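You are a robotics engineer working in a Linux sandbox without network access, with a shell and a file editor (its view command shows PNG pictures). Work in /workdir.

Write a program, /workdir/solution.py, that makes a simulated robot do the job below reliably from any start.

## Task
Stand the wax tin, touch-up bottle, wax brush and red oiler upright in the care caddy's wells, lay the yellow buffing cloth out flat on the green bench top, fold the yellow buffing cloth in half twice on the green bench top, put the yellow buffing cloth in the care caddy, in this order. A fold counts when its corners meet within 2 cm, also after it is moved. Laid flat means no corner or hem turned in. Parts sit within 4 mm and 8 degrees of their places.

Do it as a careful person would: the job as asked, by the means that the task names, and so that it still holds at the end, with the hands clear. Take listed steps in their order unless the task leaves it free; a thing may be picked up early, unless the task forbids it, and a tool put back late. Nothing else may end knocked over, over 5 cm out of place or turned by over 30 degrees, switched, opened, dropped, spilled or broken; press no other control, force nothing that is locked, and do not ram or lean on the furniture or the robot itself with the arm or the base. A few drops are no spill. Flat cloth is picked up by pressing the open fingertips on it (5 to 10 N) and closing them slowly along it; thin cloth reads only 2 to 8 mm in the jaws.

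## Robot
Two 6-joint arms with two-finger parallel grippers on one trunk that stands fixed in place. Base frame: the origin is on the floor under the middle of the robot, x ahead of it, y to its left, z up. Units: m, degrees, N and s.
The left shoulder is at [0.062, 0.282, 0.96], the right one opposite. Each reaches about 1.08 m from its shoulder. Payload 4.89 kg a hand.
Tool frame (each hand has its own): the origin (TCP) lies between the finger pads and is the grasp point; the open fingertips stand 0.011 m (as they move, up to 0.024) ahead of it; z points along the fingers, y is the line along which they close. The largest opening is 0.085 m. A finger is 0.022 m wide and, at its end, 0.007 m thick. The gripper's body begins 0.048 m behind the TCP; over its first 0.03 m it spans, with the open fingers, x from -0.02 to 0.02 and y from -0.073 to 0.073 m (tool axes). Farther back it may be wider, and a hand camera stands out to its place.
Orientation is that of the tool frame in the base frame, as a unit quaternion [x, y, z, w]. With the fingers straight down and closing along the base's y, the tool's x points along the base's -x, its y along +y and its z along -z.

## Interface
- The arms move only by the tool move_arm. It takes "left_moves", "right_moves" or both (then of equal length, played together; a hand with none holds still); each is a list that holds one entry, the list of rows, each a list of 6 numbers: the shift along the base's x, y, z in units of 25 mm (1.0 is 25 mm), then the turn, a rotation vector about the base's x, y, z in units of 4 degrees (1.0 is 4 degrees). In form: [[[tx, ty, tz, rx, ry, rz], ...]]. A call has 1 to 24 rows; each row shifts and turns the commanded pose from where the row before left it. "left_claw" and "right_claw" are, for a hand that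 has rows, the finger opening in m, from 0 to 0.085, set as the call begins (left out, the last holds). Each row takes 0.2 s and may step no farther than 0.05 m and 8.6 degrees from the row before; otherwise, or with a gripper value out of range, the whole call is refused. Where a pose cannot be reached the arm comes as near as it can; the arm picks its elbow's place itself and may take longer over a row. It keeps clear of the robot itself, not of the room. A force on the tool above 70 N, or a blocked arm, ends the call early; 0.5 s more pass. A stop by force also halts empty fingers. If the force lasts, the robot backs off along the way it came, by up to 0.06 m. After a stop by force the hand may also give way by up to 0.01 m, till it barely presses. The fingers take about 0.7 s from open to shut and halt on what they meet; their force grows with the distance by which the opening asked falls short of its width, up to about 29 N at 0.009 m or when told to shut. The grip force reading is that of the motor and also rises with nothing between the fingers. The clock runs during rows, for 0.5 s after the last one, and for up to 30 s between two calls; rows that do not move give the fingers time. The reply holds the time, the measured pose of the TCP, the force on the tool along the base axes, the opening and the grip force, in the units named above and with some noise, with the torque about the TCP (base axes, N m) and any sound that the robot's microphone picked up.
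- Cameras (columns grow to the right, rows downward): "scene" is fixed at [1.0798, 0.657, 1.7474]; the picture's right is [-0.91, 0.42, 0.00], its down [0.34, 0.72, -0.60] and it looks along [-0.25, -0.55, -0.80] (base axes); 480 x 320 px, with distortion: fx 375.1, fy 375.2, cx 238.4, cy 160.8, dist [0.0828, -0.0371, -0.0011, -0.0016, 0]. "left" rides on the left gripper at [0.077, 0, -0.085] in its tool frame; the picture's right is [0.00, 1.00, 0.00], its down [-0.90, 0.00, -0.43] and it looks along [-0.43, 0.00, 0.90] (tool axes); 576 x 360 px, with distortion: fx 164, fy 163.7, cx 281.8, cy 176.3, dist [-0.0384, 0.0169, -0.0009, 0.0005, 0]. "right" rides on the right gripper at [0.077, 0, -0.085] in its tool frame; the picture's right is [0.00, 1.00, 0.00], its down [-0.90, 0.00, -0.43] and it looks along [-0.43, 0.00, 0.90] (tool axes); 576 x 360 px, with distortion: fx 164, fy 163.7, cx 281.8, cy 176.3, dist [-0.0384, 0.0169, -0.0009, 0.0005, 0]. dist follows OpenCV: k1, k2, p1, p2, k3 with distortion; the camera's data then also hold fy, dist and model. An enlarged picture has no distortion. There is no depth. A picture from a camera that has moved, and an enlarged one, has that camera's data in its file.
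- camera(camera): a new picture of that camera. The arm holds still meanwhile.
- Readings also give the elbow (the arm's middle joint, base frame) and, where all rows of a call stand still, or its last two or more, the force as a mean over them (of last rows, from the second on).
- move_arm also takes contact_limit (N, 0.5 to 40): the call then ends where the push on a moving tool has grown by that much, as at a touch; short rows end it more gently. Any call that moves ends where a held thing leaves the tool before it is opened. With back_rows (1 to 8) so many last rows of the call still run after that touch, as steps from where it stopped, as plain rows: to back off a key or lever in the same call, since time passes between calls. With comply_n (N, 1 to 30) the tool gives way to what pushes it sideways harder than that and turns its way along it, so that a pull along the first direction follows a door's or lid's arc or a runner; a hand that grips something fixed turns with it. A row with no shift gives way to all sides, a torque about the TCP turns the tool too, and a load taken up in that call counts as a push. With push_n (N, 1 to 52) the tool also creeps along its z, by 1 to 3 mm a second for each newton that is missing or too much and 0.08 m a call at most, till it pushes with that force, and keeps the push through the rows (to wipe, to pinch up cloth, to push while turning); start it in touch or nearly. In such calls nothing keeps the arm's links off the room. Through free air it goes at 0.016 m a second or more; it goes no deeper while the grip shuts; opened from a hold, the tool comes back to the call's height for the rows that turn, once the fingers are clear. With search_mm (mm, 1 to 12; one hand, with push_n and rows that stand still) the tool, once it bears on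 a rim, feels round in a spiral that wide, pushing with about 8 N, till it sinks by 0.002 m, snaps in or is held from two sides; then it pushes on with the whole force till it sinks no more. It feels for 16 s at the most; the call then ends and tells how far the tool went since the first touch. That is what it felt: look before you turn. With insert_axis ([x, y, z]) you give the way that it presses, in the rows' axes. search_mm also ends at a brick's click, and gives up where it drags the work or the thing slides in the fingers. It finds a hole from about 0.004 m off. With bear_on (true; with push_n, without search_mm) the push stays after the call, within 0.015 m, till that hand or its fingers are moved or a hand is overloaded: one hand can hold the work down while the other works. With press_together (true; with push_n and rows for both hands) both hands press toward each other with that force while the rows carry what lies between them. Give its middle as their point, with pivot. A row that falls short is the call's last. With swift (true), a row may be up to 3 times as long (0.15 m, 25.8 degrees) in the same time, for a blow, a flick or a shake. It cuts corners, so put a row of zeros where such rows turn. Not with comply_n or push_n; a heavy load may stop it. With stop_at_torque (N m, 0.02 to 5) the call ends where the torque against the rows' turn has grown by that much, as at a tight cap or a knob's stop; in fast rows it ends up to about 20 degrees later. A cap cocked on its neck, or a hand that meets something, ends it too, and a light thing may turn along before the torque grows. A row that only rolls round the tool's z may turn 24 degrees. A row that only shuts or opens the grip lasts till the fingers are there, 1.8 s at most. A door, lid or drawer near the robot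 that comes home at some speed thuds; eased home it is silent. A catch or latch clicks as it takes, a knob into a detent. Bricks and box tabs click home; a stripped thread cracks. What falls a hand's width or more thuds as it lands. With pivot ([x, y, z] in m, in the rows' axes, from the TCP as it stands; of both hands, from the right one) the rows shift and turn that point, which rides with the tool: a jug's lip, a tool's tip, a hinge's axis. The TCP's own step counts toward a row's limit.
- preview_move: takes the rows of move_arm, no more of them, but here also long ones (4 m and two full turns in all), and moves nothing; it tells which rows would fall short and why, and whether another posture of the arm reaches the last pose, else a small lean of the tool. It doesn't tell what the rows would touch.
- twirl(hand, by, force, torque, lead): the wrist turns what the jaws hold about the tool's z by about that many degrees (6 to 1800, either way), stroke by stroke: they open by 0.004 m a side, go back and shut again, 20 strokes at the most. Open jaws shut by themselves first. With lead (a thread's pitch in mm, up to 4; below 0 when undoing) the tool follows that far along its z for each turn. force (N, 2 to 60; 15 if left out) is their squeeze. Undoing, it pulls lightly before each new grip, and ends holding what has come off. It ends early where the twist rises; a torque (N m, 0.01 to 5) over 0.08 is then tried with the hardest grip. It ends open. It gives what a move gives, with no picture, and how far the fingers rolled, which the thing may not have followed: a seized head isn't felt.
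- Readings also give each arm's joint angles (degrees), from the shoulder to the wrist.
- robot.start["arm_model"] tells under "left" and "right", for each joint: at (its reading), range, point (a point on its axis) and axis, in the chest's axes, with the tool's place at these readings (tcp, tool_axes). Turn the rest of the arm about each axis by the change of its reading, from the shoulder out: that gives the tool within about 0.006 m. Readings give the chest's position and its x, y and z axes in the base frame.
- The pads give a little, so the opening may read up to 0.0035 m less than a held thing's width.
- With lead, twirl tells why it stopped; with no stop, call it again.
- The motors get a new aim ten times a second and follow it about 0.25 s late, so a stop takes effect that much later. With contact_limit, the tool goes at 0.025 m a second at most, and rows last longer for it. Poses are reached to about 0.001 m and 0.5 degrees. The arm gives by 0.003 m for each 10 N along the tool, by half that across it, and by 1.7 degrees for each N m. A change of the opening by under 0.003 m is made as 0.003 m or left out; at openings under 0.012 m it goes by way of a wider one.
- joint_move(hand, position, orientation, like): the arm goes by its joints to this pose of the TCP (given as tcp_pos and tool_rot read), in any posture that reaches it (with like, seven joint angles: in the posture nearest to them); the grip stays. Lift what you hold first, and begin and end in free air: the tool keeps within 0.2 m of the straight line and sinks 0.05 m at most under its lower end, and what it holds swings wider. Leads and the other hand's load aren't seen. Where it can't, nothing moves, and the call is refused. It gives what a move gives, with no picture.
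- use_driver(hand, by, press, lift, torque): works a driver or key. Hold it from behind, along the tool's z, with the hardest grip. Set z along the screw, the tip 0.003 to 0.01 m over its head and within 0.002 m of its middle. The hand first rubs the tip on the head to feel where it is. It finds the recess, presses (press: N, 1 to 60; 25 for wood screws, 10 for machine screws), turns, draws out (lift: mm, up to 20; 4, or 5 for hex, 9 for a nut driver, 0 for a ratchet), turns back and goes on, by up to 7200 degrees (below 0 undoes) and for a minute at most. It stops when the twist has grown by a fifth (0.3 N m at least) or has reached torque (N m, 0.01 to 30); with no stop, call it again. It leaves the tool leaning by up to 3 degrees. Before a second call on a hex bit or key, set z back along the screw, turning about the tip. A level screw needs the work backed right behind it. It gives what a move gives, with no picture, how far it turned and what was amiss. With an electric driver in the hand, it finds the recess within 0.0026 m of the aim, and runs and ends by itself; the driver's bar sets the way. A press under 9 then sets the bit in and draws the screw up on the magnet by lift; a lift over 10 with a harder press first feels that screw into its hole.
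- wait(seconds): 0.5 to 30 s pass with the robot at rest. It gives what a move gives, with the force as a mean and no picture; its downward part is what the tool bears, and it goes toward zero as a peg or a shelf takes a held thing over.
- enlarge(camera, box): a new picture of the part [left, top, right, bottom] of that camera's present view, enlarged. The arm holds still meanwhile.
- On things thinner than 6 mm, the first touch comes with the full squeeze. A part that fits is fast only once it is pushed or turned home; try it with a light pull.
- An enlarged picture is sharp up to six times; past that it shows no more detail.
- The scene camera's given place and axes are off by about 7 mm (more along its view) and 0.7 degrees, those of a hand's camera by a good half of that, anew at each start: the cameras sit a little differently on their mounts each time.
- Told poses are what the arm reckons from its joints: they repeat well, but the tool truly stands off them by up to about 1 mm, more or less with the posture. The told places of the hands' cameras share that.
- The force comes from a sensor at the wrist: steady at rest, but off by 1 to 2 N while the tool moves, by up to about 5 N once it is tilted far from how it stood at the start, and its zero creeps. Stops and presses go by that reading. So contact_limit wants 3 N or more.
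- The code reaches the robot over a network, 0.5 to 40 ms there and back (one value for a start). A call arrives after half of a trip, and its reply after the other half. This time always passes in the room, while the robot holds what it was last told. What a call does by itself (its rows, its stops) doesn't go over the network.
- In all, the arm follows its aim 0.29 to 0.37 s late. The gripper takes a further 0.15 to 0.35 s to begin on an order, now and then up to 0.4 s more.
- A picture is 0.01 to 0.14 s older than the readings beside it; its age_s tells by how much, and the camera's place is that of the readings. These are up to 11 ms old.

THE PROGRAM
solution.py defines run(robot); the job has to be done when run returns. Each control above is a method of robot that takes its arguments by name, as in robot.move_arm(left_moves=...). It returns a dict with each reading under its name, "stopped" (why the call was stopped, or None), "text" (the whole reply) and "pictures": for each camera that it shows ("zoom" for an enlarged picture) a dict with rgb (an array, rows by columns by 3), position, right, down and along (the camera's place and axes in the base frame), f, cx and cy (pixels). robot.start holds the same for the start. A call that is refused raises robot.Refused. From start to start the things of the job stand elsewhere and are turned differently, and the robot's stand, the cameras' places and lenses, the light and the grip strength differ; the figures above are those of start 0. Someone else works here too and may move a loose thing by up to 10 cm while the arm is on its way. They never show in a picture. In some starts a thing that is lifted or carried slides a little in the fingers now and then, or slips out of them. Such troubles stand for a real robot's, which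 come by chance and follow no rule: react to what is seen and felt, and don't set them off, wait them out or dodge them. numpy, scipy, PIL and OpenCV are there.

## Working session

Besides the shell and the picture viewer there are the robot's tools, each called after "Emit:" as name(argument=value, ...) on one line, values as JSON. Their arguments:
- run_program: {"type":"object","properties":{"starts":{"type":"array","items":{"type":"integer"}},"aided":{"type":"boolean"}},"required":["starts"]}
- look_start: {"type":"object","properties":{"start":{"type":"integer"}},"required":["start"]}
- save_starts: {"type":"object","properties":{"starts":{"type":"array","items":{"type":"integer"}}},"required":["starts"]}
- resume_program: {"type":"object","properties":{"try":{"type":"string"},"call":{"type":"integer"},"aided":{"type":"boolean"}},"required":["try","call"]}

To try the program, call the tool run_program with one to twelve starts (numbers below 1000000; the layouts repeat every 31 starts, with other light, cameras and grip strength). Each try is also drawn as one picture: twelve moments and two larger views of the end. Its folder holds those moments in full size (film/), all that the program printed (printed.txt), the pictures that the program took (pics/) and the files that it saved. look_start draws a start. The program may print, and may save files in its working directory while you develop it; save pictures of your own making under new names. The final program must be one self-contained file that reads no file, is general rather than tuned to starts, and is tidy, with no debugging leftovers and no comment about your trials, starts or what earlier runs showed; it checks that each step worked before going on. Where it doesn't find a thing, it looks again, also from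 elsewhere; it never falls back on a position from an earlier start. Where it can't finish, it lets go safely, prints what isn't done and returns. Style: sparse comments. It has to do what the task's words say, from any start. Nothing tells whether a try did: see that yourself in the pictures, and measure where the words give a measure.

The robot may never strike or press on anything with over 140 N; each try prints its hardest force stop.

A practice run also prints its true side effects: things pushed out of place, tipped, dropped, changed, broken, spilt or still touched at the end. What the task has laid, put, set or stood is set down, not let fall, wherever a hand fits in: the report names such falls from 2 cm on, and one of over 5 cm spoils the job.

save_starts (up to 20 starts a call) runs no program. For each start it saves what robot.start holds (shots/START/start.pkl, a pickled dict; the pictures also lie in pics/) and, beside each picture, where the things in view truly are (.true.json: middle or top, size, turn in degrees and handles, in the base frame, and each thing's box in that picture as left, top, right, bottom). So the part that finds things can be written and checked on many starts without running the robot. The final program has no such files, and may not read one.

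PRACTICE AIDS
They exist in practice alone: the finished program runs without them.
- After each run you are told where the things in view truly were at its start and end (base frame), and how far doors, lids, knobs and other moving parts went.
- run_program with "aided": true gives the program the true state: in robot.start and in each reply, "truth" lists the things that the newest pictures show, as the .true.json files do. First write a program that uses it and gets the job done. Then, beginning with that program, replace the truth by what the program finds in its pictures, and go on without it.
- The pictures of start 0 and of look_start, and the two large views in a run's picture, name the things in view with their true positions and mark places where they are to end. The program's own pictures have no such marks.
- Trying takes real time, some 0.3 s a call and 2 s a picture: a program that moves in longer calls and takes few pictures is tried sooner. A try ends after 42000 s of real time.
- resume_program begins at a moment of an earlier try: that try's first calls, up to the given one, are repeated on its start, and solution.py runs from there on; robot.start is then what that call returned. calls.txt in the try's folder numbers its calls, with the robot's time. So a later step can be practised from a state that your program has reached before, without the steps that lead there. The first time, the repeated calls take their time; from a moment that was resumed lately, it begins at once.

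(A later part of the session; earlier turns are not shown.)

```bash
cd /workdir && cat src/a_base.py src/b_arm.py src/d_rig.py
```

```text
"""Fill the care caddy: stand four items in its wells, then spread, fold and stow the cloth."""
from collections import namedtuple
from contextlib import suppress
from itertools import product

import cv2
import numpy as np
from scipy.ndimage import gaussian_filter1d, minimum_filter1d
from scipy.optimize import minimize
from scipy.spatial.transform import Rotation

BENCH_Z = 0.74
RIM_Z, FLOOR_Z = BENCH_Z + 0.026, BENCH_Z + 0.006
UP = np.array([0., 0., 1.])
SIDE = {'left': 1, 'right': -1}
OTHER = {'left': 'right', 'right': 'left'}


class Trouble(Exception):
    """A step did not go as planned."""


# ---------------------------------------------------------------- geometry

def vec(*a):
    return np.array(a, float)


def norm(v):
    return np.linalg.norm(v, axis=-1)


def unit(v):
    return v / (norm(v)[..., None] + 1e-12)


def heading(deg):
    a = np.radians(deg)
    return np.stack([np.cos(a), np.sin(a), 0 * a], -1)


def azimuth(v):
    return float(np.degrees(np.arctan2(v[1], v[0])))


def angle(a, b):
    return np.degrees(np.arccos(np.clip((unit(a) * unit(b)).sum(-1), -1, 1)))


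def wrap(a, period=360.):
    return (a + period / 2) % period - period / 2


def turn(axis, deg):
    return Rotation.from_rotvec(unit(axis) * np.radians(deg)).as_matrix()


def above(p, height):
    return vec(p[0], p[1], BENCH_Z + height)


def grid(*axes):
    return np.stack(np.meshgrid(*axes, indexing='ij'), -1)


def span(reach, step):
    n = int(round(reach / step))
    return np.arange(-n, n + 1) * step


def cube(centre, *half):
    return centre + grid(*[(-h, h) for h in half]).reshape(-1, len(half))


def tool(yaw=0., lean=0., toward=None):
    """Fingers down with the camera behind heading yaw, then leant to point toward a heading."""
    toward = yaw if toward is None else toward
    return turn(heading(toward - 90), lean) @ turn(UP, yaw) @ np.diag([-1., 1., -1.])


# ---------------------------------------------------------------- arm model

JOINT_RANGE = vec([-164, 164], [-89, 106], [0, 158], [-60, 267], [16, 164], [-170, 170])


def shoulder(hand):
    return vec(0.06, SIDE[hand] * 0.42, 0.96)


def tip(opening):
    """How far the fingertips stand ahead of the TCP."""
    return np.sqrt(0.057 ** 2 - (opening / 2 - 0.006) ** 2) - 0.033


def cross(a, b):
    return vec(a[1] * b[2] - a[2] * b[1], a[2] * b[0] - a[0] * b[2], a[0] * b[1] - a[1] * b[0])


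def joints(hand, pose):
    """Joint angles of the elbow-up posture, the left arm mirrored; None if out of reach."""
    p, R = pose
    mirror = vec(1, -SIDE[hand], 1)
    z, x = R[:, 2] * mirror, R[:, 0] * mirror
    wrist = (p - shoulder(hand)) * mirror - 0.2421 * z
    radius = np.hypot(wrist[0], wrist[1])
    if radius < 0.15:
        return None
    q1 = azimuth(wrist) - np.degrees(np.arcsin(0.134 / radius))
    out, across = heading(q1), heading(q1 + 90)
    link = unit(cross(z, across))
    u, h = (wrist - 0.1 * link) @ out, (wrist - 0.1 * link)[2]
    c = (u * u + h * h - 0.425 ** 2 - 0.392 ** 2) / (2 * 0.425 * 0.392)
    if abs(c) > 1:
        return None
    q3 = np.arccos(c)
    q2 = np.arctan2(u, h) - np.arctan2(0.392 * np.sin(q3), 0.425 + 0.392 * c)
    q4 = q2 + q3 + np.arctan2(link[2], link @ out)
    q5 = np.arccos(np.clip(z @ across, -1, 1))
    q6 = np.arctan2(cross(x, link) @ z, -link @ x)
    return np.r_[q1, np.degrees([q2, q3, q4, q5, q6])]


def reachable(hand, pose, bend=16., slack=0.):
    q = joints(hand, pose)
    return q is not None and q[2] > bend and bool(
        np.all((q > JOINT_RANGE[:, 0] - slack) & (q < JOINT_RANGE[:, 1] + slack)))


def radial(hand, p):
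    """The heading of the arm's plane when the hand is over p."""
    d = (p - shoulder(hand))[:2]
    return azimuth(d) + SIDE[hand] * np.degrees(np.arcsin(0.134 / max(norm(d), 0.2)))


def attitude(hand, pose):
    """Yaw, unwrapped to the wrist's range, and the lean as a level vector."""
    p, R = pose
    lean, toward = angle(R[:, 2], -UP), azimuth(R[:, 2])
    yaw = azimuth(turn(heading(toward - 90), -lean) @ R[:, 1]) - 90
    middle = radial(hand, p - 0.2421 * R[:, 2])
    return middle + wrap(yaw - middle), lean * heading(toward)


def blend(hand, a, b, steps):
    """Poses from a to b: the fingertips go straight and the wrist never winds past its end."""
    (yaw0, lean0), (yaw1, lean1) = attitude(hand, a), attitude(hand, b)
    start, end = a[0] + .02 * a[1][:, 2], b[0] + .02 * b[1][:, 2]
    upright = norm(a[1][2] - b[1][2]) < .03
    poses = []
    for t in np.arange(1, steps + 1) / steps:
        if upright:
            lean = turn(UP, t * (yaw1 - yaw0)) @ ((1 - t) * lean0 + t * turn(UP, yaw0 - yaw1) @ lean1)
        else:
            lean = (1 - t) * lean0 + t * lean1
        R = tool(yaw0 + t * (yaw1 - yaw0), norm(lean), azimuth(lean))
        poses.append((start + t * (end - start) - .02 * R[:, 2], R))
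    return poses


def shifted(pose, by):
    return pose[0] + by, pose[1]


def pointing(hand, point, yaw, least=0):
    """The least leant pose that brings the shut fingertips to a point."""
    for lean in range(least, 80, 2):
        R = tool(yaw, lean, radial(hand, point))
        pose = point - tip(0) * R[:, 2], R
        if reachable(hand, pose, 24):
            return pose
    raise Trouble(f'the {hand} hand cannot reach {point.round(2)}')


def hand_balls(opening):
    """Balls (x, y, z, radius) that cover the gripper, its camera and the wrist, in tool axes."""
    y, z = opening / 2, tip(opening)
    balls = [(0, 0, -.075, .03), (0, 0, -.12, .04), (0, 0, -.18, .04), (0, 0, -.25, .05),
             (.082, 0, -.096, .021), (-.042, 0, -.097, .026)]
    for s in (-1, 1):
        balls += [(0, s * (.035 + y * .6), -.045, .016), (0, s * .058, -.07, .018)]
        for x in (-1, 1):
            balls += [(x * .0075, s * (y + .0035), z - .0035, .0035), (x * .008, s * (y + .022), z - .053, .011)]
            balls += [(x * .004, s * (y + .007), z - back, .008) for back in (.013, .025, .037)]
    return np.array(balls)


def arm_balls(hand, pose, opening):
    balls = hand_balls(opening)
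    balls[:, :3] = pose[0] + balls[:, :3] @ pose[1].T
    q = joints(hand, pose)
    if q is None:
        return balls
    out, across = heading(-SIDE[hand] * q[0]), heading(-SIDE[hand] * (q[0] + 90))
    upper, fore = np.radians([q[1], q[1] + q[2]])
    elbow = shoulder(hand) + .425 * (np.sin(upper) * out + np.cos(upper) * UP)
    wrist = elbow + .392 * (np.sin(fore) * out + np.cos(fore) * UP)
    links = [(*(elbow + k * (wrist - elbow)), .045) for k in (.2, .4, .6, .8)]
    links += [(*(wrist + k * across), .048) for k in (-.02, .06, .14)]
    return np.vstack([balls, links, (*elbow, .07)])


def gap(a, b):
    return (norm(a[:, None, :3] - b[:, :3]) - a[:, 3:] - b[:, 3]).min()


# ---------------------------------------------------------------- the room and the robot

BENCH_SIZE = (.65, 1.04)
CADDY_HALF = vec(.112, .15)
WELL_ROW, TRAY_ROW, TRAY_HALF = .11, -.038, .106
Item = namedtuple('Item', 'radius height well bore grips')
ITEMS = {
    'wax tin': Item(.028, .041, -.0747, .029, (.025,)),
    'touch-up bottle': Item(.018, .086, -.0075, .019, (.030, .042)),
    'wax brush': Item(.013, .083, .0451, .0142, (.027, .044)),
    'red oiler': Item(.011, .084, .0911, .012, (.027, .036)),
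}


def in_caddy(caddy, u, w, z):
    return vec(caddy[0], caddy[1], z) + u * heading(caddy[2]) + w * heading(caddy[2] + 90)


class World:
    """What is known of the bench, the caddy (x, y, yaw) and the things that stand about."""

    def __init__(self):
        self.front, self.back, self.right, self.left = .5, 1.2, -.6, .6
        self.caddy = None
        self.feet, self.axes, self.posts, self.seated = {}, {}, {}, set()
        self.surveys = 0

    def raster(self, step, heights):
        return grid(np.arange(self.front, self.back, step), np.arange(self.right, self.left + .04, step), heights)

    def place(self, name, foot, axis=UP):
        radius, height = ITEMS[name][:2]
        self.feet[name], self.axes[name] = foot, axis
        self.posts[name] = [(x, y, radius, z + radius * norm(axis[:2]))
                            for x, y, z in foot + np.linspace(0, height, 5)[:, None] * axis]

    def place_caddy(self, caddy):
        self.caddy = caddy
        for name in self.seated:
            self.place(name, well(self, name))

    def caddy_local(self, points):
        return (points - in_caddy(self.caddy, 0, 0, 0)) @ heading(self.caddy[2] + vec(0, 90)).T

    def caddy_distance(self, points):
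        return (np.abs(self.caddy_local(points)) - CADDY_HALF).max(-1)

    def tray_distance(self, points):
        return np.abs(self.caddy_local(points) - (0, TRAY_ROW)).max(-1) - TRAY_HALF

    def standing(self, skip=()):
        """Rows of x, y, radius and top for all that stands about."""
        return np.array([(9, 9, 0, 0)] + [post for name, posts in self.posts.items() if name not in skip for post in posts])

    def clearance(self, balls, skip=()):
        """Least distance of the balls from the room; fingertips may touch the bench."""
        P, r = balls[:, :3], balls[:, 3]
        finger = r < .01

        def solid(sideways, top):
            over = P[:, 2] - top
            return np.where((sideways > 0) & (over > 0), np.hypot(sideways, over), np.maximum(sideways, over))

        beside = self.front - P[:, 0]
        distances = [P[:, 1] - self.right + .02, self.back - P[:, 0], solid(beside, BENCH_Z - .02 * finger),
                     solid(np.maximum(beside, self.left + .07 - P[:, 1]), BENCH_Z + .07)]
        if self.caddy is not None and 'caddy' not in skip:
            distances.append(solid(np.maximum(self.caddy_distance(P), -self.tray_distance(P)), RIM_Z - .008 * finger))
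        posts = self.standing(skip)
        distances.append(solid(norm(P[:, :2] - posts[:, None, :2]) - posts[:, 2:3], posts[:, 3:]).min(0))
        return (np.array(distances) - r).min()


def well(world, name):
    return in_caddy(world.caddy, ITEMS[name].well, WELL_ROW, FLOOR_Z)


def distance_to_posts(world, points, name):
    posts = world.standing([name])
    return (norm(points[..., None, :2] - posts[:, :2]) - posts[:, 2]).min(-1)


class Rig:
    """The robot, with every path checked before it is run and every arrival after."""

    def __init__(self, robot):
        self.robot, self.now = robot, robot.start
        self.world = World()
        self.mount = {name: np.zeros(6) for name in ('scene', 'left', 'right')}
        self.green = dict.fromkeys(self.mount, 0.)
        self.lens = robot.start['pictures']

    def call(self, control, **arguments):
        try:
            reply = getattr(self.robot, control)(**arguments)
        except self.robot.Refused as refusal:
            raise Trouble(f'{control} was refused: {refusal}')
        if 'left_tcp_pos' in reply:
            self.now = reply
        trace(self, control, reply)  #DEV
        return reply

    def pose(self, hand):
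        return np.array(self.now[hand + '_tcp_pos']), Rotation.from_quat(self.now[hand + '_tool_rot']).as_matrix()

    def width(self, hand):
        return self.now[hand + '_grip_width']

    def tips(self, hand):
        p, R = self.pose(hand)
        return p + tip(self.width(hand)) * R[:, 2]

    def yaw(self, hand):
        return attitude(hand, self.pose(hand))[0]

    def track(self, paths, speed, starts=None):
        """Cut the legs of the hands' paths into rows that the robot accepts."""
        track = {hand: [starts[hand] if starts else self.pose(hand)] for hand in paths}
        for leg in range(max(map(len, paths.values()))):
            goals = {hand: path[min(leg, len(path) - 1)] for hand, path in paths.items()}
            steps = 1
            while True:
                poses = {hand: [track[hand][-1]] + blend(hand, track[hand][-1], goals[hand], steps) for hand in paths}
                rows = np.vstack([self.rows(p) for p in poses.values()])
                excess = max(norm(rows[:, :3]).max() * .125 / speed, norm(rows[:, 3:]).max() / 2.1)
                if excess <= 1 and (steps > 1 or excess < .9):
                    break
                steps = max(steps + 1, int(steps * excess))
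            for hand in paths:
                track[hand] += poses[hand][1:]
        return track

    @staticmethod
    def rows(poses):
        return np.array([np.r_[(q - p) / .025, Rotation.from_matrix(Q @ R.T).as_rotvec(degrees=True) / 4]
                         for (p, R), (q, Q) in zip(poses, poses[1:])])

    def fault(self, track, claw=None, skip=()):
        """Why a track must not be run, or None. It may start closer to things than it may come."""
        opening = {hand: max(self.width(hand), (claw or {}).get(hand, 0)) for hand in SIDE}
        balls = {hand: arm_balls(hand, self.pose(hand), opening[hand]) for hand in SIDE}
        least_gap = min(.012, gap(*balls.values()) - .003)
        least = {hand: min(.001, self.world.clearance(balls[hand], skip) - .002) for hand in track}
        for poses in list(zip(*track.values()))[1:]:
            for hand, pose in zip(track, poses):
                if not reachable(hand, pose, 4, 4):
                    return f'the {hand} hand would leave its reach at {pose[0].round(2)}'
                balls[hand] = arm_balls(hand, pose, opening[hand])
                if self.world.clearance(balls[hand], skip) < least[hand]:
                    return f'the {hand} arm would touch something at {pose[0].round(2)}'
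            if gap(*balls.values()) < least_gap:
                return f'the arms would meet at {poses[0][0].round(2)}'

    def move(self, paths, speed=.24, claw=None, rest=0, skip=(), touch=None, **options):
        """Run paths (lists of poses). With touch, stop at that force and tell whether it came."""
        track = self.track(paths, speed)
        fault = self.fault(track, claw, skip)
        if fault:
            raise Trouble(fault)
        rows = {hand: self.rows(poses).tolist() + [[0.] * 6] * rest for hand, poses in track.items()}
        options.update({hand + '_claw': min(float(opening), .085) for hand, opening in (claw or {}).items()})
        if touch:
            options['contact_limit'] = touch
        for first in range(0, len(next(iter(rows.values()))), 24):
            moves = {hand + '_moves': [rows[hand][first:first + 24]] for hand in rows}
            stopped = self.call('move_arm', **moves, **options)['stopped']
            if stopped and touch and 'left the tool' not in stopped and 'passed its limit' not in stopped:
                return True
            if stopped:
                raise Trouble(stopped)
            for hand, poses in track.items():
                p, R = poses[min(first + 24, len(poses) - 1)]
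                if norm(self.pose(hand)[0] - p) > .012 or np.trace(self.pose(hand)[1] @ R.T) < 2.99:
                    raise Trouble(f'the {hand} hand did not arrive')
        return False

    def reach(self, hand, pose, opening):
        """Bring an empty hand to a pose, by a detour if the other arm is in the way."""
        away = unit((pose[0] - self.pose(OTHER[hand])[0]) * (1, 1, 0))
        home = unit((shoulder(hand) - pose[0]) * (1, 1, 0))
        paths = [[pose]] + [[shifted(pose, far * way + .03 * UP), pose]
                            for far in (.1, .2, .3) for way in (unit(away + home), away, home)]
        claw = {hand: opening}
        path = next((path for path in paths if not self.fault(self.track({hand: path}, .24), claw)), paths[0])
        self.move({hand: path}, claw=claw)

    def still(self, claw, rows=2, **options):
        """Set the fingers while the hands stay where they are."""
        for hand, opening in claw.items():
            options.update({hand + '_moves': [[[0.] * 6] * rows], hand + '_claw': min(float(opening), .085)})
        return self.call('move_arm', **options)

    def rise(self, hands, height, **options):
        """Draw the fingertips straight up to a height over the bench."""
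        paths = {}
        for hand in hands:
            goal = above(self.tips(hand), height)
            if goal[2] > self.tips(hand)[2] + .004:
                pose = shifted(self.pose(hand), goal - self.tips(hand))
                paths[hand] = [pose if reachable(hand, pose, 9, 2) else pointing(hand, goal, self.yaw(hand))]
        if paths:
            self.move(paths, **options)

    def picture(self, camera, points=None):
        """A picture of the whole view, or enlarged to the given points."""
        if points is None:
            return View(self.call('camera', camera=camera)['pictures'][camera], self.green[camera]).corrected(self.mount[camera])
        whole = View(self.lens[camera])
        if camera != 'scene':
            p, R = self.pose(camera)
            whole.pos, whole.axes = p + R @ (.077, 0, -.085), vec((0, 1, 0), (-.903, 0, -.43), (-.43, 0, .903)) @ R.T
        uv = whole.corrected(self.mount[camera]).px(points)
        low = np.clip(np.floor(uv.min(0)), 0, whole.size - 24)
        high = np.clip(np.ceil(uv.max(0)), low + 24, whole.size)
        reply = self.call('enlarge', camera=camera, box=[int(n) for n in (*low, *high)])
        return View(reply['pictures']['zoom'], self.green[camera]).corrected(self.mount[camera])

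    def calibrate(self, hand):
        p, R = self.pose(hand)
        self.mount[hand] = np.zeros(6)
        view = self.picture(hand, p + cube(vec(0, 0, -.006), .026, .062, .02) @ R.T)
        self.mount[hand], contrast = mount_error(view, (p, R), min(self.width(hand), .085))
        note('mount', hand, (self.mount[hand] * 1000).round(1), round(contrast, 2))  #DEV
        return contrast > .1

    def park(self, *hands):
        self.rise(hands, .14)
        for hand in hands:
            pose = pointing(hand, vec(.47, .56, 1.02) if hand == 'left' else vec(.52, -.36, 1.02), 0)
            if norm(self.pose(hand)[0] - pose[0]) > .01 or self.width(hand) < .08:
                self.reach(hand, pose, .085)
```

```bash
cd /workdir && cat src/f_items.py && cat dev/devlib.py dev/att.py dev/ed.py dev/build.sh dev/cl.sh
```

```text
# ---------------------------------------------------------------- standing the items in their wells

Grip = namedtuple('Grip', 'hand lean foot')  # the lean that holds an item upright, and its foot in tool axes
Plan = namedtuple('Plan', 'cost grip height yaw_from yaw_to')
# where to feel for a well: at its middle, then on two rings, first along the camera's line of sight
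PROBES = [(0, 0)] + [(.0017, a) for a in (0, 180, 60, 240, 120, 300)] + [(.0032, 180 * k + 30 * (k // 2)) for k in range(12)]


def opening(name, spare):
    return min(2 * ITEMS[name].radius + spare, .085)


def pad_pose(name, point, yaw, lean):
    """The pose that grips an item with the pads over a point and the fingertips' lowest edge level with it."""
    R = tool(yaw, lean)
    pad = point + UP * (.011 * abs(R[2, 0]) + .012 * abs(R[2, 2]))
    return pad - R[:, 2] * (tip(opening(name, 0)) - .012), R


def grip_on(hand, pose, foot, axis):
    p, R = pose
    x, _, z = axis @ R
    return Grip(hand, np.degrees(np.arctan2(-x, -z)), (foot - p) @ R)


def grip_pose(grip, foot, yaw):
    R = tool(yaw, grip.lean)
    return foot - R @ grip.foot, R


def access_cost(world, hand, name, pose, spare):
    """How awkward it is to come down on an item with a pose; infinite if it can't be done."""
    if not (reachable(hand, pose) and reachable(hand, shifted(pose, .08 * UP), 12)):
        return np.inf
    room = min(world.clearance(arm_balls(hand, shifted(pose, z * UP), opening(name, spare)), [name]) for z in (0, .02))
    return 60 * max(.02 - room, 0) + max(30 - joints(hand, pose)[2], 0) / 40 if room > .003 else np.inf


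def grip_yaws(world, name, grip, foot, spare):
    """(cost, yaw) for each heading at which a grip suits an item that stands at a place."""
    middle = radial(grip.hand, foot)
    options = [(access_cost(world, grip.hand, name, grip_pose(grip, foot, middle + offset), spare) + abs(offset) / 600, middle + offset)
               for offset in range(-160, 161, 10)]
    return [option for option in options if option[0] < np.inf]


def plan_carry(world, hand, name, goal):
    best = Plan(np.inf, None, 0, 0, 0)
    for lean in (0, 8, -8, 15, -15, 22, -22, 28, -28, 35, -35):
        for rank, height in enumerate(ITEMS[name].grips):
            cost = abs(lean) / 22 + .3 * rank
            if cost < best.cost:
                grip = grip_on(hand, pad_pose(name, height * UP, 0, lean), 0 * UP, UP)
                here = grip_yaws(world, name, grip, world.feet[name], .028)
                there = grip_yaws(world, name, grip, goal, .008) if here else []
                best = min([best] + [Plan(cost + a + b + abs(yaw_a - yaw_b) / 600, grip, height, yaw_a, yaw_b)
                                     for a, yaw_a in here for b, yaw_b in there], key=lambda plan: plan.cost)
    return best if best.grip else None


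def free_spots(world, name, near, *more):
    """Places on the bench that are clear of everything and in reach of both hands, the best first."""
    spots = grid(world.front + np.arange(.05, .2, .025), np.arange(-.16, .21, .03), [BENCH_Z]).reshape(-1, 3)
    spots = np.vstack([spots, *more])
    room = np.minimum(distance_to_posts(world, spots, name), world.caddy_distance(spots))
    return spots[np.argsort(norm(spots - near) + 20 * np.maximum(ITEMS[name].radius + .055 - room, 0))]


def low_routes(world, name, start, goal):
    """Ways for an item's foot that pass between the other things and little over the caddy, the best first."""
    radius = ITEMS[name].radius
    bends = grid(world.front + np.arange(.04, .6, .04), np.arange(world.right + .04, world.left, .04), [0]).reshape(-1, 3)
    bends = np.vstack([(start + goal) / 2, bends])
    t = np.linspace(0, 1, 17)[1:, None]
    routes = np.concatenate([start + t * (bends[:, None] - start), bends[:, None] + t * (goal - bends[:, None])], 1)
    room, beside = distance_to_posts(world, routes, name) - radius, world.caddy_distance(routes) - radius
    wanted = np.minimum(.035, .004 + .5 * np.minimum(norm((routes - start)[..., :2]), norm((routes - goal)[..., :2])))
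    cost = (norm(np.diff(routes[..., :2], axis=1)) * (1 + (beside[:, 1:] < 0))).sum(1) + 10 * np.maximum(wanted - room, 0).max(1)
    routes[..., 2] = BENCH_Z + np.clip(.065 - .6 * beside, .015, .045)
    return [routes[i] for i in np.argsort(cost) if (room[i] > wanted[i] / 2).all()][:25]


def seen_grip(rig, name, grip):
    """How a held item sits in the fingers by now."""
    p, R = rig.pose(grip.hand)
    view = rig.picture(grip.hand, p + cube(vec(0, 0, .01), .035, .035, .06) @ R.T)
    view.hidden = hidden(rig.world, view, name, p)
    likely, pad = likeness(view, name, 2), vec(0, 0, .011)

    def placed(changes):
        across, along, tilt = changes.T[:, :, None]
        T = Rotation.from_rotvec(tilt * vec(0, 1, 0), degrees=True)
        axes = T.apply(tool(0, grip.lean)[2])
        return p + (pad + T.apply(grip.foot - pad) + across * np.cross((0, 1, 0), axes) - along * axes) @ R.T, axes @ R.T

    def score(changes):
        return likely(*placed(changes), 0) - (changes[:, 0] / .014) ** 2 - np.minimum(abs(changes[:, 1:]) / (.2, 200), .06).sum(1)

    changes = grid(span(.002, .002), np.arange(-.006, .043, .003), span(48, 8)).reshape(-1, 3)
    change, value = climb(score, changes[np.argmax(score(changes))], vec(.001, .001, 3), 2)
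    foot, axis = np.concatenate(placed(change[None]))
    save('held', rig, view, hand=grip.hand, name=name, grip=tuple(grip))  #DEV
    if norm(change * (1000, 1000, 1)) > 4.5 or value < .25: note('   held', (change * (1000, 1000, 1)).round(1), round(value, 2), 'w %.4f' % rig.width(grip.hand), off_truth(rig, name, foot, axis))  #DEV
    return grip_on(grip.hand, (p, R), foot, axis)


def check_grip(rig, name, grip, width):
    if abs(rig.width(grip.hand) - width) > .002 or norm(seen_grip(rig, name, grip).foot - grip.foot) > .006:
        raise Trouble(f'the {name} has slid in the fingers')


def close_on(rig, hand, name):
    rig.still({hand: 0})
    if not -.006 < rig.width(hand) - opening(name, 0) < .003:
        raise Trouble(f'the {name} is not in the hand')


def take(rig, name, plan):
    hand = plan.grip.hand

    def pose(height=plan.height):
        return shifted(grip_pose(plan.grip, rig.world.feet[name], plan.yaw_from), (height - plan.height) * UP)

    rig.park(OTHER[hand])
    rig.rise([hand], .12)
    rig.move({hand: [pose(.115)]}, claw={hand: opening(name, .028)})
    look_at_item(rig, hand, name, .012)
    rig.move({hand: [pose(ITEMS[name].height + .008)]}, skip=[name])
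    if rig.move({hand: [pose()]}, skip=[name], touch=5):
        raise Trouble(f'the fingers met something over the {name}')
    before = rig.world.feet[name]
    look_at_item(rig, hand, name, .008)
    if norm(rig.world.feet[name] - before) < .004:
        rig.world.place(name, (2 * before + rig.world.feet[name]) / 3)
    rig.move({hand: [pose()]}, skip=[name])
    close_on(rig, hand, name)


def bring(rig, name, plan, goal):
    """Carry the held item to over a goal, low between the other things or else over them, and watch it on the way."""
    hand, start, width = plan.grip.hand, rig.world.feet[name], rig.width(plan.grip.hand)
    high = [above(start + t * (goal - start), .1) for t in np.linspace(0, 1, 9)] + [above(goal, .045)]
    for route in low_routes(rig.world, name, start, goal) + [high]:
        feet = [above(start, route[0][2] - BENCH_Z), *route]
        way = np.r_[0, np.cumsum(norm(np.diff(feet, axis=0)[:, :2]))]
        turned = np.clip((way / (way[-1] + 1e-6) - .1) / .7, 0, 1)
        path = [grip_pose(plan.grip, foot, plan.yaw_from + t * (plan.yaw_to - plan.yaw_from)) for foot, t in zip(feet, turned)]
        if not rig.fault(rig.track({hand: path}, .12), skip=[name]):
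            break
    else:
        raise Trouble(f'there is no way to carry the {name}')
    stages = (way[-1] - way) // .07
    for stage in np.unique(stages)[::-1]:
        rig.move({hand: [path[i] for i in np.flatnonzero(stages == stage)]}, .12, skip=[name])
        check_grip(rig, name, plan.grip, width)


def release(rig, name, hand, foot):
    rig.still({hand: opening(name, .01)})
    rig.world.place(name, foot)
    rig.rise([hand], .12, skip=[name])


def set_down(rig, name, grip, spot, yaw):
    rig.move({grip.hand: [grip_pose(grip, spot - .008 * UP, yaw)]}, .02, skip=[name], touch=3)
    release(rig, name, grip.hand, spot)


def insert(rig, name, plan):
    """Lower the held item into its well; if it lands on the rim, lift it and try a little to the side."""
    hand, world = plan.grip.hand, rig.world
    for _ in range(3):
        aim = well(world, name)
        bring(rig, name, plan, aim)
        look_at_caddy(rig, hand, name)
        world.place(name, aim)
        plan = plan._replace(yaw_from=plan.yaw_to)
        if norm(well(world, name) - aim) < .008:
            break
    else:
        raise Trouble('the caddy does not stay put')
    width = rig.width(hand)
    for reach, course in PROBES:
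        seat = grip_pose(plan.grip, well(world, name) + reach * heading(plan.yaw_to + course), plan.yaw_to)
        rig.move({hand: [shifted(seat, .025 * UP)]}, .08, skip=[name, 'caddy'])
        rig.move({hand: [shifted(seat, -.003 * UP)]}, .015, skip=[name, 'caddy'], touch=4)
        high = rig.pose(hand)[0][2] - seat[0][2]
        note('   down', name, (reach, course), round(1000 * high, 1))  #DEV
        if high < .004:
            break
        rig.move({hand: [shifted(rig.pose(hand), (.025 - high) * UP)]}, .05, skip=[name, 'caddy'])
        check_grip(rig, name, plan.grip, width)
    else:
        raise Trouble(f'the {name} does not go into its well')
    release(rig, name, hand, well(world, name))
    look_at_caddy(rig, hand, name)
    world.place(name, well(world, name))
    look_at_item(rig, hand, name, .005)
    world.seated.add(name)


def put_back(rig, name, grip):
    """After a mishap: stand a held item on the bench and draw the hand back."""
    hand, world = grip.hand, rig.world
    for _ in range(4):
        if not .002 < rig.width(hand) < opening(name, .003):
            break
        with suppress(Trouble):
            grip = seen_grip(rig, name, grip)
            p, R = rig.pose(hand)
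            foot, yaw = p + R @ grip.foot, rig.yaw(hand)
            world.place(name, foot)
            for spot in free_spots(world, name, foot, above(foot, 0))[:15]:
                yaws = [(cost + abs(other - yaw) / 100, other) for cost, other in grip_yaws(world, name, grip, spot, .008)]
                if yaws:
                    bring(rig, name, Plan(0, grip, 0, yaw, min(yaws)[1]), spot)
                    return set_down(rig, name, grip, spot, min(yaws)[1])
    else:
        with suppress(Trouble):
            rig.move({hand: [shifted(rig.pose(hand), above(rig.tips(hand), .03) - rig.tips(hand))]}, skip=[name], touch=3)
    if rig.width(hand) > .002:
        rig.still({hand: max(rig.width(hand), opening(name, .01))})
    rig.rise([hand], .12, skip=[name])


def lying_pose(world, name, flip, slant):
    """Across the body of a lying item, the fingers slanting toward its foot."""
    foot, axis, item = world.feet[name], world.axes[name], ITEMS[name]
    return pad_pose(name, foot + item.grips[-1] * axis - min(item.radius - .002, .014) * UP, azimuth(flip * axis), -flip * slant)


def plan_righting(world, name):
    """Ways to take a lying item, each with where and at what heading to stand it, the best first."""
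    options = []
    for hand, flip, slant in product(SIDE, (1, -1), range(-10, 51, 10)):
        pose = lying_pose(world, name, flip, slant)
        grip = grip_on(hand, pose, world.feet[name], world.axes[name])
        options.append((access_cost(world, hand, name, pose, .016) + abs(grip.lean) / 30, grip, (flip, slant)))
    for cost, grip, way in sorted(options, key=lambda option: option[0]):
        for spot in free_spots(world, name, above((world.front, world.feet[name][1]), 0))[:6]:
            yaws = cost < np.inf and grip_yaws(world, name, grip, spot, .008)
            if yaws:
                yield grip, way, spot, min(yaws)[1]
                break


def stand_up(rig, name):
    """Take a lying item across its body, turn it upright and stand it on the bench."""
    world = rig.world
    rig.park(*SIDE)
    rig.still(dict.fromkeys(SIDE, opening(name, .016)))
    for grip, way, spot, yaw in plan_righting(world, name):
        hand, pose = grip.hand, lying_pose(world, name, *way)
        path = [shifted(pose, .11 * UP)] + [grip_pose(grip, above(spot, height), yaw) for height in (.1, .025)]
        if not rig.fault(rig.track({hand: path}, .12, {hand: pose}), skip=[name]):
            break
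    else:
        raise Trouble(f'neither hand can stand the {name} up')
    note('RIGHTING', name, hand, way, spot.round(2), round(grip.lean), round(yaw))  #DEV
    rig.reach(hand, shifted(pose, .09 * UP), opening(name, .016))
    look_at_item(rig, hand, name, .02)
    pose = lying_pose(world, name, *way)
    rig.move({hand: [shifted(pose, z * UP) for z in (.08, 2 * ITEMS[name].radius + .005)]}, .1, skip=[name])
    rig.move({hand: [pose]}, skip=[name], touch=4)
    grip = grip_on(hand, rig.pose(hand), world.feet[name], world.axes[name])
    try:
        close_on(rig, hand, name)
        rig.move({hand: path[:2]}, .12, skip=[name])
        grip = seen_grip(rig, name, grip)
        rig.move({hand: [grip_pose(grip, above(spot, .02), yaw)]}, .1, skip=[name])
        set_down(rig, name, grip, spot, yaw)
    except Trouble:
        put_back(rig, name, grip)
        raise


def stand_in_well(rig, name):
    world = rig.world
    for _ in range(12):
        if name in world.seated:
            return
        plan = None
        try:
            if name not in world.feet:
                raise Trouble(f'the {name} is not to be seen')
            if world.axes[name] is not UP:
                stand_up(rig, name)
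                continue
            plan = plan_carry(world, 'right', name, well(world, name))
            note('ITEM', name, rig.n, plan and np.round([plan.grip.lean, *plan[2:]], 3).tolist())  #DEV
            if plan:
                take(rig, name, plan)
                insert(rig, name, plan)
                continue
            spot = free_spots(world, name, world.feet[name])[0]
            plan = plan_carry(world, 'left', name, spot)
            if not plan:
                raise Trouble(f'neither hand can get at the {name}')
            take(rig, name, plan)
            bring(rig, name, plan, spot)
            set_down(rig, name, plan.grip, spot, plan.yaw_to)
        except Trouble as trouble:
            note('TROUBLE', trouble)  #DEV
            if plan:
                put_back(rig, name, plan.grip)
            find_items(world, look_over(rig))
    if name not in world.seated:
        raise Trouble(f'the {name} is not in its well')


import time
_T0=time.time(); CAP=1700
def note(*a):
    with open('log.txt','a') as f: f.write(' '.join(map(str,a))+'\n')
Rig.n=0; Rig.truth=None
def trace(rig,control,r):
    rig.n+=1; _RIG[0]=rig
    if rig.now['time_s']>CAP: raise RuntimeError('cap')
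    if r.get('truth'): rig.truth=r['truth']
    extra=[l for l in r['text'].split('\n') if not l.startswith(('time_s','left_','right_','chest','left joints','right joints','taken','stops so far')) and 'times; it has' not in l and 'as much as was asked' not in l]
    if extra: note('   !',rig.n,control,' | '.join(extra)[:260])
def true(rig,name,key='centre'):
    return next((t for t in rig.truth or [] if name in t['name'] and key in t),None)
_K=[0]
def keep(view,marks=(),line=None,tag=''):
    im=view.rgb[...,::-1].copy()
    if line is not None: cv2.polylines(im,[view.px(line).round().astype(np.int32)],True,(255,0,255),1)
    for c in marks:
        a,b=view.px(np.array([c.point,c.point+.02*c.inward])).round().astype(int); cv2.line(im,tuple(a),tuple(b),(255,0,0),1,cv2.LINE_AA); cv2.putText(im,'%.1f'%c.flaw,tuple(a+(4,-4)),0,.5,(255,255,255),1,cv2.LINE_AA)
    _K[0]+=1; cv2.imwrite('v%02d_%s.jpg'%(_K[0],tag),im)
def show_cloth(rig,view=None,P=None):
    if view is not None: keep(view,corners_of(view,P)[:5],None,'survey')
    elif rig.truth: rig.picture('scene')
    t=true(rig,'cloth')
    if t: note('   cloth',[[round(1000*x) for x in (c[0],c[1],c[2]-.74)] for c in t['own_corners']],t['lies_open'],'top',round(1000*(t['top_z']-.74)),'t=%.0f/%.0f'%(rig.now['time_s'],time.time()-_T0))
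def show_corner(rig,hand,view,c):
    keep(view,[c],None,hand); t=true(rig,'cloth'); s=''
    if t:
        C=np.array(t['own_corners']); k=np.argmin(norm(C-c.point)); s='true %d off %s'%(k,((C[k]-c.point)*1000).round())
    note('   corner',hand,c.point[:2].round(3),'az %.0f angle %.0f flaw %.1f'%(azimuth(c.inward),c.angle,c.flaw),s)
def true_world(rig):
    rig.picture('scene'); W=rig.world; b=true(rig,'bench','top')['top']; c=true(rig,'caddy')
    W.front,W.back,W.right,W.left=b[0]-.325,b[0]+.325,b[1]-.52,b[1]+.52; W.caddy=vec(*c['centre'][:2],c['yaw'])
    for n,r,h,u in (('tin',.028,.041,-.0747),('bottle',.018,.086,-.0075),('brush',.013,.083,.0451),('oiler',.011,.084,.0911)):
        W.posts[n]=[(*in_caddy(W.caddy,u,WELL_ROW,0)[:2],r,FLOOR_Z+h)]
import pickle
_V=[]
def save(kind,rig,view,**k):
    _V.append(0); pickle.dump(dict(kind=kind,view=dict(view.__dict__),truth=rig.truth,poses={h:(*rig.pose(h),rig.width(h)) for h in SIDE},**k),open('d%02d.pkl'%len(_V),'wb'))
_RIG=[None]
def off_truth(rig,name,foot,axis=UP):
    t=true(_RIG[0],name) if _RIG[0] else None
    return '' if not t else 'true %s tilt %d/%.0f'%(((vec(*t['centre'])-foot-axis*ITEMS[name].height/2)*1000).round().astype(int).tolist(),t['tilt'],angle(axis,UP))

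def attach(robot):
    rig=Rig(robot); rig.lens={}
    for h in ('scene','left','right'): rig.lens[h]=robot.camera(camera=h)['pictures'][h]
    rig.now=robot.wait(seconds=.5); true_world(rig)
    free=[h for h in SIDE if rig.width(h)>.03]
    if free: rig.rise(free,.12); rig.still({h:.085 for h in free},4)
    for h in free: rig.calibrate(h)
    for h in SIDE:
        v=View(rig.lens[h]); T=v.tints().reshape(-1,3); g=T[(T[:,0]<-.1)&(T[:,1]<-.02)&(T[:,1]>-.4)&(T[:,2]>3.6)]
        rig.green[h]=np.median(g,0)
    note('ITEMS DONE',work_middle(rig.world),rig.green['left'].round(2),rig.green['right'].round(2)); return rig
def own(rig):
    rig.picture('scene'); return np.array(true(rig,'cloth')['own_corners'])
def sub(path, old, new, n=1):
    path='/workdir/'+path; s=open(path).read(); assert s.count(old)>=1, (path, old[:60]); open(path,'w').write(s.replace(old,new,n))
def between(path, a, b, new):
    path='/workdir/'+path; s=open(path).read(); i=s.index(a); j=s.index(b,i) if b else len(s); open(path,'w').write(s[:i]+new+s[j:])
#!/bin/bash
# build.sh MAIN : dev build of solution.py
cd /workdir
cat src/[a-y]_*.py dev/devlib.py $@ dev/guard2.py > solution.py && python3 -c "import solution"
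#!/bin/bash
# cl.sh RUN [starts]: compact cloth log
cd /workdir; r=$1; shift
for d in $(if [ $# -gt 0 ]; then for s in $@; do echo runs/${r}_start$s; done; else ls -d runs/${r}_*; fi); do echo -n "== ${d##*t}"; sed -n '/ITEMS DONE/,$p' $d/log.txt | python3 -c "
import sys,re,itertools,math
last=gap='';C=None
def spread(step):
    d=lambda i,j:math.dist(C[i],C[j])
    if step in('turn_strip','second_fold'): return '%d,%d'%tuple(sorted(min(([d(0,1),d(2,3)],[d(0,3),d(1,2)]),key=sum)))
    return '%d'%max(d(i,j) for i,j in itertools.combinations(range(4),2)) if step!='first_fold' else ''
for l in sys.stdin:
    l=l.strip(); w=l.split()
    if not w: continue
    if w[0]=='cloth': last=re.search(r'\]\] ([\d.]+)',l).group(1); C=eval(l[6:l.index(']]')+2])
    elif w[0]=='ROUND': print('\n R%s@%s o%s'%(w[1],w[3],last),end=' ')
    elif w[0]=='FLAT': print('\n FLAT o'+last,end=' ')
    elif w[0]=='STEP': print('>'+w[1][:7]+'@'+w[2],C and spread(w[1]),end=' ')
    elif w[0]=='STOWED': print('STOWED',C and spread(''),end=' ')
    elif w[0]=='shape': print(re.sub(r'[.\s]+(?=[\s\]])','',l[6:]).replace('. ',' ').replace('blunt ','b').replace('skew ','s').replace('area 0','a').replace('area ','a'),end=' ') if float(w[-1])>.85 or ${SHAPES:-0} else 0
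    elif w[0]=='hangs': print('H'+w[1][2:],end=' ')
    elif w[0]=='taut': print('T'+w[1][2:],end=' ')
    elif w[0]=='lay': print(w[1],end=' ')
    elif w[0]=='brush': print('B',end=' ')
    elif w[0]=='pinch': print('/'.join(w[i][0]+'%.0f'%(1000*float(w[i+1])) for i in range(1,len(w),4)),end=' ')
    elif w[0]=='on': print('ob'+w[2][1:],end=' ')
    elif w[0]=='redraw': print('RD',end=' ')
    elif w[0]=='gap': print('gap'+w[1],end=' ')
    elif w[0]=='pairs': m=re.search(r'pairs \[(\(.*?\))',l); print(m.group(1).replace(' ','') if m else '',end=' ')
    elif w[0]=='TROUBLE' or 'Trouble:' in l or 'Error' in l: print('!'+re.sub('stopped in |the ','',l[8:])[:52],end=' ')
    elif w[0]=='level': print('g%.1f'%(1000*float(w[2])),end=' ')
    elif w[0] in('real','in'): print(l,end=' ')
print()"; done
```

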